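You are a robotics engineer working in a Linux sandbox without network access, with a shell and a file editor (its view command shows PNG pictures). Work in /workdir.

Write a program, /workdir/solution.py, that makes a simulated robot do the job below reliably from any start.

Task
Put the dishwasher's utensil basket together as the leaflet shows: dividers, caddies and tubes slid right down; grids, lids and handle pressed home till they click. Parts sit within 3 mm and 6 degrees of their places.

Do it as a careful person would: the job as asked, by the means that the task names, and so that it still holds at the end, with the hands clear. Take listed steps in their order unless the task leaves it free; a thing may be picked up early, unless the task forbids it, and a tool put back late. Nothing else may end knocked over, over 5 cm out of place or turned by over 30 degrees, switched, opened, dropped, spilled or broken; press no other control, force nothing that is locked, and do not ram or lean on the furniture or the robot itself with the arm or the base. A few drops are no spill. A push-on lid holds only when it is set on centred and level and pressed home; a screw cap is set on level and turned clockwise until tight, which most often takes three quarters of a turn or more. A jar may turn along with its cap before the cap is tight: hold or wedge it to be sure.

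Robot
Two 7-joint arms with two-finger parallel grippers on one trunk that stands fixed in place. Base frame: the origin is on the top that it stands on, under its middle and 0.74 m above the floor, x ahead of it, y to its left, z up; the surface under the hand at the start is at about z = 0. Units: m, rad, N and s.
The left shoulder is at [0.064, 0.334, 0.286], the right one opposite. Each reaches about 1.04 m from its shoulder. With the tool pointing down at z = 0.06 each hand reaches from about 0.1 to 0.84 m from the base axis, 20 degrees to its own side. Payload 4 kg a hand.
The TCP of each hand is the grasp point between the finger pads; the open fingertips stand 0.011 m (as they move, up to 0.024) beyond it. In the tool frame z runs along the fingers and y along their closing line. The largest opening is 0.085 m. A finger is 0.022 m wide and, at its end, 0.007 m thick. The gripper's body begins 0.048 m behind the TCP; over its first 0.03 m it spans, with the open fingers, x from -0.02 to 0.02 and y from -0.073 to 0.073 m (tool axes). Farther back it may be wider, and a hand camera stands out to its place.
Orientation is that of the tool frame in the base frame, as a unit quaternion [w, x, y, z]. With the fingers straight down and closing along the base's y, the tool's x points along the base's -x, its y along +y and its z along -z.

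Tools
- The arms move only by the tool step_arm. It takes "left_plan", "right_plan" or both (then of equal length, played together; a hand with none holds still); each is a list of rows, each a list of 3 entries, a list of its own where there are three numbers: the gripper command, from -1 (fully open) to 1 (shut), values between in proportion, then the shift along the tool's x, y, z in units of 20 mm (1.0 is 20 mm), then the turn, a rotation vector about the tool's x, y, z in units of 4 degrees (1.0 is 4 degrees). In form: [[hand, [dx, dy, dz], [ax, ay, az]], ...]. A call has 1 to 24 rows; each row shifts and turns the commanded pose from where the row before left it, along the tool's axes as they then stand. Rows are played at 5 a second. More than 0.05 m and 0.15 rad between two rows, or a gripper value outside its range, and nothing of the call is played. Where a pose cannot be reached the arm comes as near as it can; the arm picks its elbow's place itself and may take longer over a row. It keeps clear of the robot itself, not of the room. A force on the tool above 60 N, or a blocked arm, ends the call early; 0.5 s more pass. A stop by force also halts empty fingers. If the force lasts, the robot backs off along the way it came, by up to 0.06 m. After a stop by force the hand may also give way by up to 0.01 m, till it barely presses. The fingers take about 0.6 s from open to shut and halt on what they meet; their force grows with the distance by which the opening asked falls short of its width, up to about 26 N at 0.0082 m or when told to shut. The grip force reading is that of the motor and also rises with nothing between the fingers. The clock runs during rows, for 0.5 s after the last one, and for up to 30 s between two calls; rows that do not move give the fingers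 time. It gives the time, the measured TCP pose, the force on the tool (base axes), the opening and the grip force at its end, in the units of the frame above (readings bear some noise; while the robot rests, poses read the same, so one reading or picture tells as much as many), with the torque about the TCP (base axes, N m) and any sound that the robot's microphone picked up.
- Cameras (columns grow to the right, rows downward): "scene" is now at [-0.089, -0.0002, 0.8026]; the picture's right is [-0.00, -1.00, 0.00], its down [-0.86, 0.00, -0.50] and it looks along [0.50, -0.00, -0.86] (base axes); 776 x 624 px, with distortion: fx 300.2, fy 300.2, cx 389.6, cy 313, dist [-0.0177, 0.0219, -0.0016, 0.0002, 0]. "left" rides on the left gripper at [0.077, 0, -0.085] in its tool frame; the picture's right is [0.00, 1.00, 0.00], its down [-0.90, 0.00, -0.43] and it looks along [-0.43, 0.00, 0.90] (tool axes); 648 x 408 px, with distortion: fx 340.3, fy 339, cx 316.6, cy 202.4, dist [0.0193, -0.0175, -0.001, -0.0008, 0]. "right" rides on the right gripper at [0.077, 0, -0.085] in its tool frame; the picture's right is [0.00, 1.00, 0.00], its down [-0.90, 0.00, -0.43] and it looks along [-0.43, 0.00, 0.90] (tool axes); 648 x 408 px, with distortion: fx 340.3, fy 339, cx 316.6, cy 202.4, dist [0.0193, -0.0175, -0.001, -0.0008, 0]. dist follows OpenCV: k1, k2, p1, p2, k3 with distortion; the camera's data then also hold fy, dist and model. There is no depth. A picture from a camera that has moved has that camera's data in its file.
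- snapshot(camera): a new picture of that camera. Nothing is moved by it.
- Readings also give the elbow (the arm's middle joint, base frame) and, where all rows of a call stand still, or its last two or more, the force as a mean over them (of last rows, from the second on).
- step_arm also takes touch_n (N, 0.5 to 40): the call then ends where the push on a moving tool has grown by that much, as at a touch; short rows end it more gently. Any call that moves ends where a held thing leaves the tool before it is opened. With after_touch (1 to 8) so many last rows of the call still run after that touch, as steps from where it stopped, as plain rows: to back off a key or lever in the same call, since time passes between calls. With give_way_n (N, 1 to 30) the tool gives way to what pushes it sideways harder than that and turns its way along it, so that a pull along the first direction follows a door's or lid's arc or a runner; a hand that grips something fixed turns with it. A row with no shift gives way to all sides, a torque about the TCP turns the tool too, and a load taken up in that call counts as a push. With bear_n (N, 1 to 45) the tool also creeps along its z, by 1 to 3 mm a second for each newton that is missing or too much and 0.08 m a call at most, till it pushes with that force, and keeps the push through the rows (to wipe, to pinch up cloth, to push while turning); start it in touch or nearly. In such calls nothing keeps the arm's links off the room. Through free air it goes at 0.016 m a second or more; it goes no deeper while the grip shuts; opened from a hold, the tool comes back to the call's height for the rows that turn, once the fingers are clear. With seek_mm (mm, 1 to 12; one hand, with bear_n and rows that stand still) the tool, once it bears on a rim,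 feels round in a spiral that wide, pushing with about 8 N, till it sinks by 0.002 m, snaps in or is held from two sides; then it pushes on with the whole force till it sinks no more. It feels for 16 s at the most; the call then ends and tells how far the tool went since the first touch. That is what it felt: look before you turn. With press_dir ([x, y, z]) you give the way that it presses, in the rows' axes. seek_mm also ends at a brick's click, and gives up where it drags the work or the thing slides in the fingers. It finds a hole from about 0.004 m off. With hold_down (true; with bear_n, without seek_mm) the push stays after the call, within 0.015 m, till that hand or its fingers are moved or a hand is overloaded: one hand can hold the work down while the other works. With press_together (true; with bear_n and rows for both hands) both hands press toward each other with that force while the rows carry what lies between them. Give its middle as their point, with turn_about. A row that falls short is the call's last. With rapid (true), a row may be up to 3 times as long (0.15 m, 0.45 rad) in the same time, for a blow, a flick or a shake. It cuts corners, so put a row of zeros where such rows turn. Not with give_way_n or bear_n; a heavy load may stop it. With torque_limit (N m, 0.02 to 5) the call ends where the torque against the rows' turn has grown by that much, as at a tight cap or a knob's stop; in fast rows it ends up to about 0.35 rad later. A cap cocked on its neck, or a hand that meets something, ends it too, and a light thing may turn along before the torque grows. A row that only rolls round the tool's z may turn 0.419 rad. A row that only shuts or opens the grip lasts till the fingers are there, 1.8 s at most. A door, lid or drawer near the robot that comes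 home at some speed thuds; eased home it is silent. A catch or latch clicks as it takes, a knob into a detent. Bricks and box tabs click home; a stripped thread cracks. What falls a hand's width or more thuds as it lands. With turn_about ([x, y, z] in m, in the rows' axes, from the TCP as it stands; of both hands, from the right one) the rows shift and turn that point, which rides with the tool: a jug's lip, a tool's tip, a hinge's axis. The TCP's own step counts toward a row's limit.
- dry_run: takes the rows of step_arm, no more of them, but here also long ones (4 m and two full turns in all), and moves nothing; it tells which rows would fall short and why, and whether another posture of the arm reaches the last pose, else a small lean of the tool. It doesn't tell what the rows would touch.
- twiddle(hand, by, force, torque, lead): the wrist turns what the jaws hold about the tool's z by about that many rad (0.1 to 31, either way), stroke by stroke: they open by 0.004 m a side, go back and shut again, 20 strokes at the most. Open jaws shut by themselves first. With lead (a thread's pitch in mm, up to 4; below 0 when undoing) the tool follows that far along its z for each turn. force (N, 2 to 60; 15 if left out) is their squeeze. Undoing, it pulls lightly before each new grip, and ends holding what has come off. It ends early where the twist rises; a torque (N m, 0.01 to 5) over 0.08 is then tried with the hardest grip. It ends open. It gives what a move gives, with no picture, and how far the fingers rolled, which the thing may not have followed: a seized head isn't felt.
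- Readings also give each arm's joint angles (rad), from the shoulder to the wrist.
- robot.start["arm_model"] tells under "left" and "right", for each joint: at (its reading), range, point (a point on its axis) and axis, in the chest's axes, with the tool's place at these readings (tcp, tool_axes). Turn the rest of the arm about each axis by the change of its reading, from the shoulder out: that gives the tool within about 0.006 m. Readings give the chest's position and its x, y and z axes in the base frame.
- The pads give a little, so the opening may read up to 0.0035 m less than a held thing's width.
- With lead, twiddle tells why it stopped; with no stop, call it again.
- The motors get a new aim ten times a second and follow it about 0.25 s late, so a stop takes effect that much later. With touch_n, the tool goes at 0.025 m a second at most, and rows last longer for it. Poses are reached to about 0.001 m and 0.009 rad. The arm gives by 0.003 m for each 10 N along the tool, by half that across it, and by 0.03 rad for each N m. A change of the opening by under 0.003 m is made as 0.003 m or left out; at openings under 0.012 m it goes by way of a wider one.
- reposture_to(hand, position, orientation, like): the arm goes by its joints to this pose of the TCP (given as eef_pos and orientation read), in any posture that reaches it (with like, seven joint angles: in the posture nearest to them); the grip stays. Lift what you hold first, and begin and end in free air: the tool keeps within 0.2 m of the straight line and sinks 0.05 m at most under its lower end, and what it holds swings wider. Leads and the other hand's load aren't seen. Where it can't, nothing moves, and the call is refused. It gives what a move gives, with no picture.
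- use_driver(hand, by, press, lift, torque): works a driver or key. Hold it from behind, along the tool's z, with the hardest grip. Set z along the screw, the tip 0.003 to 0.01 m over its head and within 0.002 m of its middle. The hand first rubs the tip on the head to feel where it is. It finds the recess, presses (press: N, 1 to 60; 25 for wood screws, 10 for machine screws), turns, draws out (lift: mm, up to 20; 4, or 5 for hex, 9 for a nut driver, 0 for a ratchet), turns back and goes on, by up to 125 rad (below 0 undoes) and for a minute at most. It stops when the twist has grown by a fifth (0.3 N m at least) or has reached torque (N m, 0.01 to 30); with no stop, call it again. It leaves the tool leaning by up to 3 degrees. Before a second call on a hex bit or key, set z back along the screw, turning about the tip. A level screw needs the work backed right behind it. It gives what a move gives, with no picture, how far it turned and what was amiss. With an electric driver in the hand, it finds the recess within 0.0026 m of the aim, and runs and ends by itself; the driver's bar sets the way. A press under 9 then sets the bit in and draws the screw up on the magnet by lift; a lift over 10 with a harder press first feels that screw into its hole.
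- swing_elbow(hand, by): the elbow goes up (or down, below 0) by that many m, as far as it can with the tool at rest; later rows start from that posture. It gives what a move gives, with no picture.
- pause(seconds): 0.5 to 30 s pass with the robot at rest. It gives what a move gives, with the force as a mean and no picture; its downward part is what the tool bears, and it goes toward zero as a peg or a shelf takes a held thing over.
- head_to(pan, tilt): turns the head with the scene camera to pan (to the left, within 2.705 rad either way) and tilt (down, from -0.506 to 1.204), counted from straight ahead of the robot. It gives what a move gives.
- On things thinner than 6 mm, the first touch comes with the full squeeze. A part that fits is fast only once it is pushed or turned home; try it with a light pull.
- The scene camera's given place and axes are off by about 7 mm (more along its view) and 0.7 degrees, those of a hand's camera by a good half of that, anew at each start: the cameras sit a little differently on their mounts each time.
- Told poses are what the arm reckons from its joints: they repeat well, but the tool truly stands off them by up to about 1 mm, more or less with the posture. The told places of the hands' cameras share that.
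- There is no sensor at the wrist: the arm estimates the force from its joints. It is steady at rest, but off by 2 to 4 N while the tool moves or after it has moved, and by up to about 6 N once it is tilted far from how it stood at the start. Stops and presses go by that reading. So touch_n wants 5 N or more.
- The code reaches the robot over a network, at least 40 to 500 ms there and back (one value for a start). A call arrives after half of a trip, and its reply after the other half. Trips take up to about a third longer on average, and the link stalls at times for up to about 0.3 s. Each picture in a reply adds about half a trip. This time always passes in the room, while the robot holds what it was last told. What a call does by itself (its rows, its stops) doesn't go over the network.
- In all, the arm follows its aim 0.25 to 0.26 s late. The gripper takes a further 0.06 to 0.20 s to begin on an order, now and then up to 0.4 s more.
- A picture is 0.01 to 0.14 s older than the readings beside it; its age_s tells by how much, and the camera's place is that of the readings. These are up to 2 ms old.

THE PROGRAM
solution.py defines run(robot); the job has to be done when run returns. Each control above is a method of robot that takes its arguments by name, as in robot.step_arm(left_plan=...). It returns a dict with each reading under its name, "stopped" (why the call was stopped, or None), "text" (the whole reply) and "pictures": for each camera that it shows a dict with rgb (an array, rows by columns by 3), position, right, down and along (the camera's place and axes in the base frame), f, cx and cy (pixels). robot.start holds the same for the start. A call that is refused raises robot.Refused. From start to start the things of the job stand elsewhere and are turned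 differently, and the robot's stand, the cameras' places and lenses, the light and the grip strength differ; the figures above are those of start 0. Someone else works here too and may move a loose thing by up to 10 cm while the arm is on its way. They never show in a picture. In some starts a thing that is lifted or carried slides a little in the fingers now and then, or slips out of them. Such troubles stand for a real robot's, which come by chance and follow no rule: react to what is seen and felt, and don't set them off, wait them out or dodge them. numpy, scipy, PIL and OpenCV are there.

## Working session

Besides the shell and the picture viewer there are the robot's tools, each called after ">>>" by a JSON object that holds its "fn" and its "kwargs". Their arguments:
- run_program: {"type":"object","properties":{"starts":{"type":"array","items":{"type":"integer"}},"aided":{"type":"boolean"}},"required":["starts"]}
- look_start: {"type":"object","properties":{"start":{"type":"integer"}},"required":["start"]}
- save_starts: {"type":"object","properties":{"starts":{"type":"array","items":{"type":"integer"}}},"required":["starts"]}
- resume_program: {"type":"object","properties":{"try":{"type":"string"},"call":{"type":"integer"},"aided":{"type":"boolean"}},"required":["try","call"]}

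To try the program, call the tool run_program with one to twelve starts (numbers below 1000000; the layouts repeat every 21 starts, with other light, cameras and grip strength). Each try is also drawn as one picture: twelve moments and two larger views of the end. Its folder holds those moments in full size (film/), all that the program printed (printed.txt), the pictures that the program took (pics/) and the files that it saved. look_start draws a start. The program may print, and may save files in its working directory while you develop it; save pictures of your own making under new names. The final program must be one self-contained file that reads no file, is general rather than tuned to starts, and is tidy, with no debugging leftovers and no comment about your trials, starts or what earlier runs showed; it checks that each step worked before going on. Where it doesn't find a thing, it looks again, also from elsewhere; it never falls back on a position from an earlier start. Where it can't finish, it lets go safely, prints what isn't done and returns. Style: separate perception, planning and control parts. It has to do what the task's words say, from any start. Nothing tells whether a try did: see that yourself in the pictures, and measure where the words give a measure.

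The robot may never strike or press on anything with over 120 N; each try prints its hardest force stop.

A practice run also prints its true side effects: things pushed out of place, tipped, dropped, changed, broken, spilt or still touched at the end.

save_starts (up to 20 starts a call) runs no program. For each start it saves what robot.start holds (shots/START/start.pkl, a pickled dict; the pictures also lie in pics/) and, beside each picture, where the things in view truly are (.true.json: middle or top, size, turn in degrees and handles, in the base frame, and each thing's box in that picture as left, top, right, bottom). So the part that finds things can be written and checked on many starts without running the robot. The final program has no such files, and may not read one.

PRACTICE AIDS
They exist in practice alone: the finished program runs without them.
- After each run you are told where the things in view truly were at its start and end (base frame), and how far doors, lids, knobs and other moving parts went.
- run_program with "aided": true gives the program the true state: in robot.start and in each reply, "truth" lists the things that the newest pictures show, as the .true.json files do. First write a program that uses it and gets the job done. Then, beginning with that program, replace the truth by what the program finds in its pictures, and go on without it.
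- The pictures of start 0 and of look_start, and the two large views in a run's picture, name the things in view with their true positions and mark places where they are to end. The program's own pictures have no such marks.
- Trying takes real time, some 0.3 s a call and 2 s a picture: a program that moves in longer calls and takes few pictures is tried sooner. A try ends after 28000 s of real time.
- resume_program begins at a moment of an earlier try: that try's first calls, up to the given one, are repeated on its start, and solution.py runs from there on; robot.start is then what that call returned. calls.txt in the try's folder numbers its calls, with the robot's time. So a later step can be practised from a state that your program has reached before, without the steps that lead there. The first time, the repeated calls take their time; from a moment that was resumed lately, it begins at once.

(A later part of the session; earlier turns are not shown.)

View /tmp/o.png

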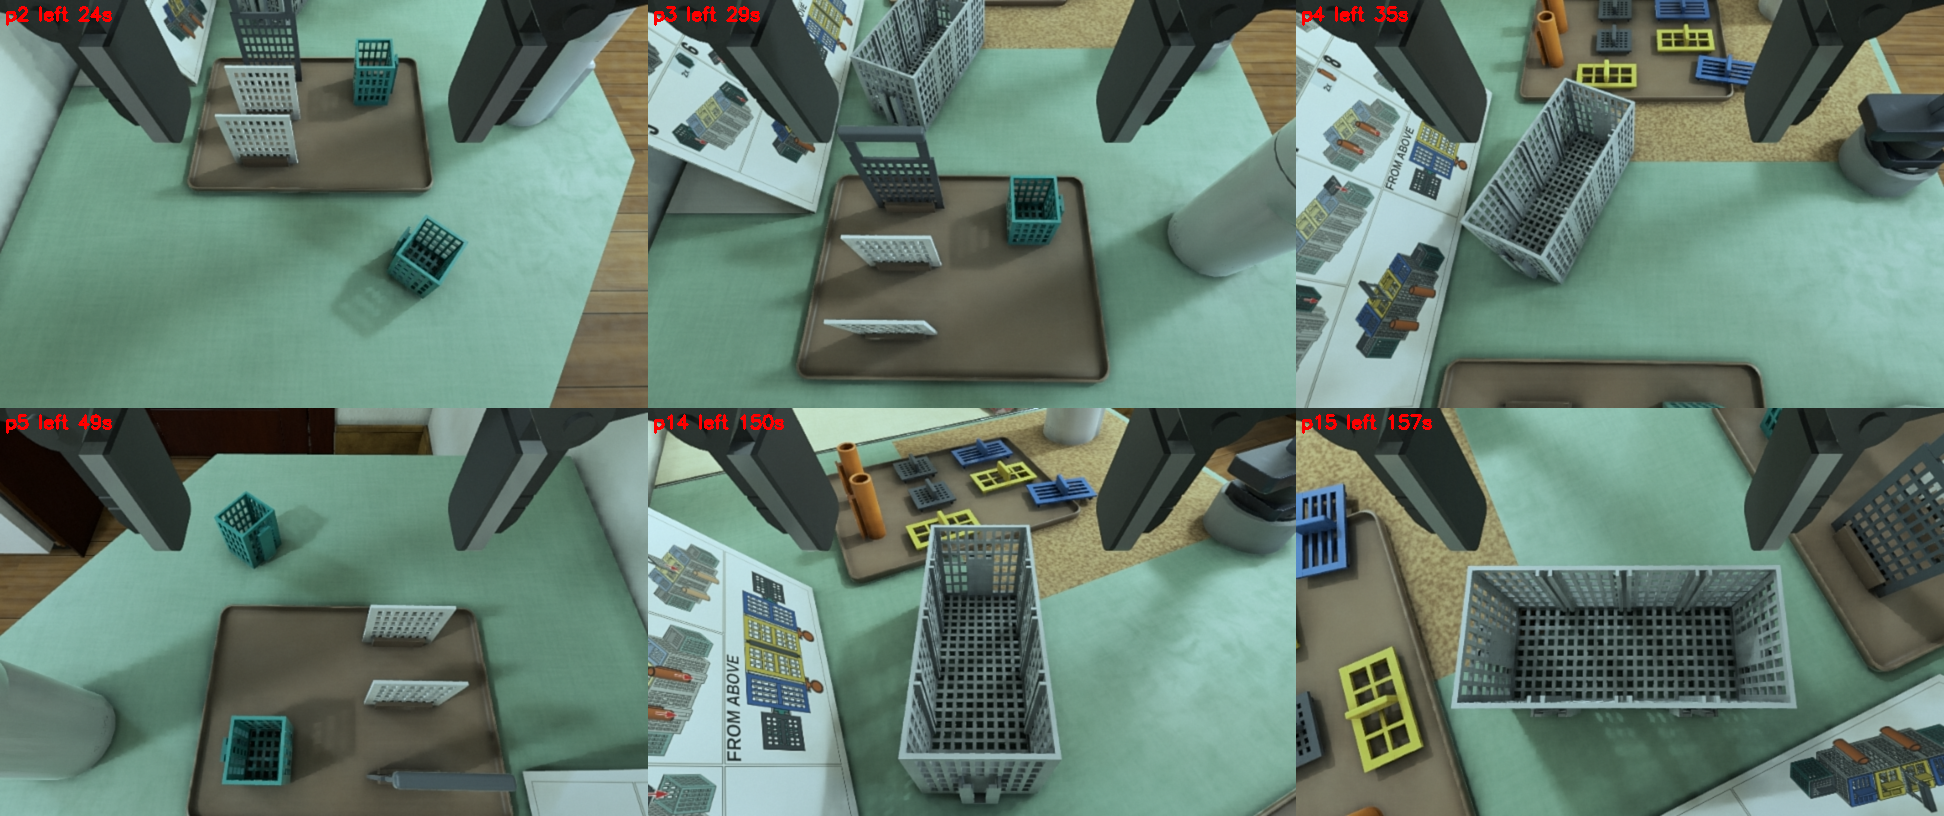

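```bash
cd /workdir/dev; wc -l src/*; cat src/c_vision.py
```

```text
   130 src/a_geometry.py
   243 src/b_shapes.py
   337 src/c_vision.py
   609 src/d_finding.py
    74 src/e_kinematics.py
   209 src/f_world.py
   217 src/g_routes.py
   287 src/h_ways.py
   210 src/i_arm.py
   164 src/j_scout.py
   380 src/k_fitter.py
   220 src/l_job.py
  3080 total
from b_shapes import *  #DEV


# ======================================================================
# Perception: pictures and model fitting
# ======================================================================

# Spans of warmth, greenness and brightness, all from the logarithms of red, green and blue.
COLOURS = {
    "yellow": ((0.3, 9), (0.14, 9), (0, 9)),
    "orange": ((0.66, 9), (-0.18, 0.16), (0, 9)),
    "teal": ((-9, -0.19), (0.15, 9), (0, 9)),
    "blue": ((-9, -0.26), (-9, 0.07), (0, 9)),
    "brown": ((0.14, 0.62), (-0.15, 0.06), (3.2, 4.6)),
    "white": ((-0.15, 0.15), (-0.06, 0.07), (4.35, 9)),
    "grey": ((-0.2, 0.11), (-0.06, 0.06), (3.6, 9)),
    "dark": ((-0.28, 0.11), (-0.07, 0.07), (3.3, 4.6)),
}
FINEST = 0.6 * MM     # the shapes are no truer than this, however small a pixel is
TINT_AXES = np.array([[0.955, -0.105, -0.85], [-0.585, 1.115, -0.53], [1 / 3, 1 / 3, 1 / 3]], np.float32)


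def colour_map(rgb):
    """Warmth, greenness and brightness of each pixel, after taking out the colour cast."""
    smooth = cv2.GaussianBlur(rgb.astype(np.float32), (0, 0), 0.8)
    pixels = cv2.GaussianBlur(smooth, (0, 0), 1.3)[::4, ::4].reshape(-1, 3)
    tints, usual = np.log(pixels[pixels.min(1) > 25]) @ TINT_AXES[:2].T, np.array([0.1, 0.035])
    cast = usual
    for _ in range(8):
        weights = np.exp(-0.5 * (((tints - cast) / (0.05, 0.025)) ** 2).sum(1))
        cast = usual + 0.8 * weights @ (tints - usual) / (weights.sum() + 1)
    gains = np.exp(np.linalg.solve(TINT_AXES, np.r_[cast, 0]))
    return (np.log(smooth / gains.astype(np.float32) + 10) @ TINT_AXES.T).transpose(2, 0, 1)


class Body:
    """A shape at a pose."""

    def __init__(self, shape, pose):
        self.shape, self.pose = shape, pose

    @property
    def middle(self):
        return apply(self.pose, self.shape.middle)


class View:
    """One picture, with its camera and the robot parts that hide some of it."""

    def __init__(self, picture, mount=np.eye(4), blinds=()):
        self.rgb = np.ascontiguousarray(picture["rgb"])
        axes = squared_up(np.column_stack([picture[key] for key in ("right", "down", "along")]))
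        self.told = frame(picture["position"], axes)
        self.pose = self.told @ mount
        self.focal = np.array([picture["f"], picture.get("fy", picture["f"])])
        self.centre = np.array([picture["cx"], picture["cy"]])
        self.distortion = np.array(picture.get("dist", np.zeros(5)), float)
        self.size = np.array(self.rgb.shape[1::-1])
        self.blinds = list(blinds)

    def project(self, points):
        local = ((points - self.pose[:3, 3]) @ self.pose[:3, :3]).astype(np.float32)
        depth = np.maximum(local[..., 2], 1e-3)
        x, y = (np.clip(local[..., k] / depth, -1.6, 1.6) for k in (0, 1))
        k1, k2, p1, p2, k3 = self.distortion.tolist()
        r = x * x + y * y
        radial = 1 + r * (k1 + r * (k2 + r * k3))
        bent = np.stack([x * radial + 2 * p1 * x * y + p2 * (r + 2 * x * x),
                         y * radial + p1 * (r + 2 * y * y) + 2 * p2 * x * y], -1)
        return bent * self.focal + self.centre

    def rays(self, pixels):
        """The directions in which these pixels look, in the camera's frame and with a depth of one."""
        flat = cv2.undistortPoints(((pixels - self.centre) / self.focal)[:, None], np.eye(3), self.distortion)
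        return np.column_stack([flat[:, 0], np.ones(len(flat))])

    def slopes(self, points):
        """Change of each point's pixel with its place: N x 2 x 3."""
        axes = self.pose[:3, :3]
        local = (points - self.pose[:3, 3]) @ axes
        depth = local[:, 2, None, None]
        return self.focal[:, None] * (axes.T[:2] - local[:, :2, None] / depth * axes[:, 2]) / depth

    def covers(self, points, margin=3):
        pixels = self.project(points)
        ahead = (points - self.pose[:3, 3]) @ self.pose[:3, 2] > 0.02
        return ahead & np.all((pixels > margin) & (pixels < self.size - 1 - margin), axis=-1)

    def pixel_size(self, point):
        return np.linalg.norm(point - self.pose[:3, 3]) / self.focal[0]

    @cached_property
    def tones(self):
        return cv2.GaussianBlur(np.log(self.rgb.astype(np.float32) + 25), (0, 0), 0.7)

    @cached_property
    def tints(self):
        return colour_map(self.rgb)

    @lru_cache(maxsize=24)
    def likeness(self, colours):
        """How much each pixel looks like one of these colours, 0 to 1."""
        shares = [[0.5 + 0.5 * np.tanh(np.minimum(values - low, high - values) / softness)
                   for values, (low, high), softness in zip(self.tints, COLOURS[colour], (0.05, 0.025, 0.15))]
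                  for colour in colours]
        return np.prod(shares, axis=1).max(0).astype(np.float32)

    @cached_property
    def edge_field(self):
        """Strength and direction of the edge at each pixel, as a vector at twice its angle."""
        dx, dy = (cv2.Sobel(self.tones, cv2.CV_32F, *order, scale=1 / 8) for order in ((1, 0), (0, 1)))
        xx, yy, xy = (dx * dx).sum(2), (dy * dy).sum(2), (dx * dy).sum(2)
        return np.dstack([xx - yy, 2 * xy]) / (xx + yy + 0.07 ** 2)[..., None]

    @cached_property
    def texture(self):
        """How full of edges each pixel's neighbourhood is, 0 to 1."""
        return np.minimum(1, 3 * cv2.GaussianBlur(np.linalg.norm(self.edge_field, axis=2), (0, 0), 3))

    @cached_property
    def hollows(self):
        """How much each pixel belongs to a small patch that is darker than all around it, 0 to 1."""
        brightness = cv2.GaussianBlur(self.tones.mean(2), (0, 0), 0.6)
        depth = cv2.morphologyEx(brightness, cv2.MORPH_BLACKHAT, cv2.getStructuringElement(cv2.MORPH_ELLIPSE, (13, 13)))
        return depth / np.maximum(cv2.dilate(depth, np.ones((5, 5))), 0.15)

    @lru_cache(maxsize=10)
    def guide(self, colours, blur):
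        """Blurred edge field (two channels) and colour likeness, for searching."""
        return cv2.GaussianBlur(np.dstack([self.edge_field, self.likeness(colours)]), (0, 0), max(blur, 0.5))


def sample(image, pixels):
    pixels = pixels.astype(np.float32)
    return cv2.remap(image, pixels[..., 0], pixels[..., 1], cv2.INTER_LINEAR,
                     borderMode=cv2.BORDER_REPLICATE)


def hidden_by(boxes, eye, points, slack):
    """Which points lie more than `slack` behind a box, as seen from the eye."""
    rays = points - eye
    enter, leave = ray_spans(eye, rays, boxes)
    limit = 1 - slack / np.linalg.norm(rays, axis=1, keepdims=True)
    return np.any((enter < leave - 1e-4) & (enter < limit) & (leave > 0), axis=1)


def may_hide(eye, other, body):
    line, to_other = body.middle - eye, other.middle - eye
    nearest = line * np.clip(to_other @ line / (line @ line), 0, 1)
    return np.linalg.norm(to_other - nearest) < other.shape.radius + body.shape.radius


def in_sight(view, body, points, others):
    """Which of the body's own points (in its frame) the view shows."""
    placed = apply(body.pose, points)
    seen = view.covers(placed)
    eye = view.pose[:3, 3]
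    blockers = [(body.pose, body.shape.hull, 8 * MM), (body.pose, body.shape.bars, 0.4 * MM)]
    blockers += [(other.pose, other.shape.hull, 0.8 * MM) for other in others
                 if other is not body and may_hide(eye, other, body)]
    blockers += [(pose, boxes, 0.0) for pose, boxes in view.blinds]
    for pose, boxes, slack in blockers:
        if seen.any():
            into = inverse(pose)
            seen[seen] = ~hidden_by(boxes, apply(into, eye), apply(into, placed[seen]), slack)
    return seen


def thinned(indices, most):
    return indices if len(indices) <= most else np.sort(np.random.default_rng(0).choice(indices, most, False))


class Edges:
    """The edges of a body that one view should show."""

    def __init__(self, view, body, others=(), main_only=False, most=900):
        shape = body.shape
        sight = unit(apply(inverse(body.pose), view.pose[:3, 3]) - shape.points)
        facing = np.einsum("nkj,nj->nk", shape.normals, sight)
        contour = (facing.max(1) > 0) & (facing.min(1) <= 0)
        crease = (facing.min(1) > 0) & shape.main & ~shape.smooth
        across = np.abs((sight * shape.directions).sum(1)) < 0.93
        open_holes = ((np.abs(facing) * shape.outer).max(1) > 0.15) & (not main_only)
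        wanted = (contour | crease) & across & (shape.main | open_holes)
        picked = thinned(np.flatnonzero(wanted), 3 * most)
        picked = picked[in_sight(view, body, shape.points[picked], others)]
        self.index = thinned(picked, most)
        self.view, self.body = view, body
        self.contour = contour[self.index]
        self.locate()
        pixel = view.pixel_size(self.places.mean(0)) if len(self) else FINEST
        self.scale = np.clip(FINEST / pixel, 1, 2)

    def __len__(self):
        return len(self.index)

    def locate(self, pose=None):
        """Places, pixels and outward picture normals of the edge points."""
        pose = self.body.pose if pose is None else pose
        shape, axes = self.body.shape, pose[:3, :3]
        self.places = apply(pose, shape.points[self.index])
        self.pixels = self.view.project(self.places)
        self.slopes = self.view.slopes(self.places)
        along = unit(np.einsum("nij,nj->ni", self.slopes, shape.directions[self.index] @ axes.T))
        outward = np.einsum("nij,nj->ni", self.slopes, shape.normals[self.index].sum(1) @ axes.T)
        across = along[:, ::-1] * (1, -1)
        self.across = across * np.where((across * outward).sum(1) < 0, -1, 1)[:, None]

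    def match(self, reach):
        """Offset (pixels, outward) of the picture's edge from each point; nan where none."""
        if not len(self):
            return np.zeros(0)
        reach = round(2 * reach * self.scale) / 2
        steps = np.arange(-reach - 2, reach + 2.01, 0.5)
        line = self.pixels[:, None] + self.across[:, None] * steps[:, None]
        along = self.across[:, None, ::-1] * (1.2, -1.2)
        profile = sum(sample(self.view.tones, line + k * along) for k in (-1, 0, 1)) / 3
        strength = np.linalg.norm(profile[:, 2:] - profile[:, :-2], axis=2)
        left, mid, right = strength[:, 1:-3], strength[:, 2:-2], strength[:, 3:-1]
        likeness = sample(self.view.likeness(self.body.shape.colours), line)
        falling = (likeness[:, :-6] - likeness[:, 6:]) * self.contour[:, None]
        steps = steps[3:-3]
        merit = (mid >= left) * (mid > right) * (mid > 0.022) * mid / (mid + 0.08)
        merit = merit * np.clip(0.6 + 2 * falling, 0, 1) * np.exp(-0.5 * (steps / reach) ** 2)
        rows, best = np.arange(len(self)), merit.argmax(1)
        left, mid, right = left[rows, best], mid[rows, best], right[rows, best]
        offsets = steps[best] + 0.25 * (right - left) / np.maximum(2 * mid - left - right, 1e-6)
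        return np.where(merit[rows, best] > 0.05, offsets, np.nan)


def face_places(view, body, others=(), most=200):
    shape = body.shape
    sight = unit(apply(inverse(body.pose), view.pose[:3, 3]) - shape.face_points)
    picked = thinned(np.flatnonzero((sight * shape.face_normals).sum(1) > 0.15), 3 * most)
    picked = thinned(picked[in_sight(view, body, shape.face_points[picked], others)], most)
    return apply(body.pose, shape.face_points[picked])


class Play:
    """The freedom of a pose in a fit: a twist about a frame, and its likely size."""

    def __init__(self, about, spread):
        self.about, self.spread, self.twist = about, np.asarray(spread, float), np.zeros(6)

    def motion(self):
        return self.about @ frame(self.twist[:3], rotation(self.twist[3:])) @ inverse(self.about)


def twist_rows(about, places, pulls):
    axes = about[:3, :3]
    return np.hstack([pulls @ axes, np.cross(places - about[:3, 3], pulls) @ axes])


def fit(views, plays, others=(), view_spread=None, mount_spread=None, reaches=(3, 2, 1.5), main_only=False):
    """Moves the bodies (keys of `plays`) onto the edges in the views.

    With `view_spread` (one per view) the cameras may move too, and with `mount_spread`
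    all of them by one common twist, which is returned as a pose.
    """
    starts = {item: item.pose for item in (*plays, *views)}
    own = [Play(np.eye(4), spread) for spread in view_spread or ()]
    mount = [Play(np.eye(4), mount_spread)] if mount_spread is not None else []
    unknowns = [*dict.fromkeys(plays.values()), *own, *mount]
    column = {play: slice(6 * k, 6 * k + 6) for k, play in enumerate(unknowns)}
    stiffness = np.concatenate([play.spread for play in unknowns]) ** -2.0
    for reach in reaches:
        seen = [(k, Edges(view, body, [*others, *plays], main_only))
                for k, view in enumerate(views) for body in plays]
        found = [(k, edges, edges.pixels + edges.across * edges.match(reach)[:, None]) for k, edges in seen]
        for _ in range(4):
            normal = np.diag(stiffness)
            load = -stiffness * np.concatenate([play.twist for play in unknowns])
            for k, edges, targets in found:
                good = ~np.isnan(targets[:, 0])
                if good.sum() < 4:
                    continue
                misses = ((targets - edges.pixels) * edges.across).sum(1)[good]
                pulls = np.einsum("ni,nij->nj", edges.across, edges.slopes)[good]
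                rows = np.zeros((len(misses), len(stiffness)))
                play = plays[edges.body]
                rows[:, column[play]] = twist_rows(play.about, edges.places[good], pulls)
                for camera_play in own[k:k + 1] + mount:
                    rows[:, column[camera_play]] = -twist_rows(edges.view.pose, edges.places[good], pulls)
                weights = 4 / (1 + len(misses) / 80) / (1 + (misses / (0.4 * reach * edges.scale)) ** 2)
                normal += rows.T @ (rows * weights[:, None])
                load += rows.T @ (misses * weights)
            step = np.linalg.solve(normal, load)
            for play in unknowns:
                play.twist = play.twist + step[column[play]]
            for body, play in plays.items():
                body.pose = play.motion() @ starts[body]
            for k, view in enumerate(views):
                view.pose = starts[view]
                for camera_play in mount + own[k:k + 1]:
                    view.pose = view.pose @ camera_play.motion()
            for _, edges, _ in found:
                edges.locate()
    return mount[0].motion() if mount else None


def agreement(views, body, others=(), main_only=False):
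    """Share of the body's edges in sight that the pictures confirm, and their number."""
    seen = [Edges(view, body, others, main_only) for view in views]
    offsets = np.concatenate([edges.match(2.0) / edges.scale for edges in seen])
    return (float(np.nan_to_num(np.exp(-offsets ** 2 / 1.2)).mean()) if len(offsets) else 0.0), len(offsets)


def search(views, body, poses, shifts, step, others=(), main_only=True):
    """Scores each of the poses at each of the shifts, which lie `step` apart."""
    scores = np.zeros((len(poses), len(shifts)))
    shifts = np.asarray(shifts, np.float32)
    others = [other for other in others if other is not body]
    for view in views:
        blur = 0.45 * step / view.pixel_size(body.middle)
        guide = view.guide(body.shape.colours, round(2 * blur) / 2)
        likeness = np.ascontiguousarray(guide[..., 2])
        for row, pose in zip(scores, poses):
            trial = Body(body.shape, pose)
            edges = Edges(view, trial, others, main_only, most=160)
            faces = face_places(view, trial, others, most=80)
            if len(edges) < 10 or not len(faces):
                continue
            moved = view.project(edges.places[:, None] + shifts)
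            nx, ny = edges.across.T
            along = sample(guide, moved)
            line = (nx * nx - ny * ny) @ along[..., 0] + (2 * nx * ny) @ along[..., 1]
            rim = edges.across[:, None] * (1 + blur)
            contrast = edges.contour @ (sample(likeness, moved - rim) - sample(likeness, moved + rim))
            filled = sample(likeness, view.project(faces[:, None] + shifts))
            row += (line + contrast) / (len(edges) + 20) + 0.5 * filled.mean(0)
    return scores / len(views)


def lattice_of(step, *half_spans):
    """All shifts, `step` apart, within the half spans along x, y and z."""
    ticks = [step * np.arange(-round(span / step), round(span / step) + 1) for span in half_spans]
    return np.stack(np.meshgrid(*ticks, indexing="ij"), -1).reshape(-1, len(ticks))
```

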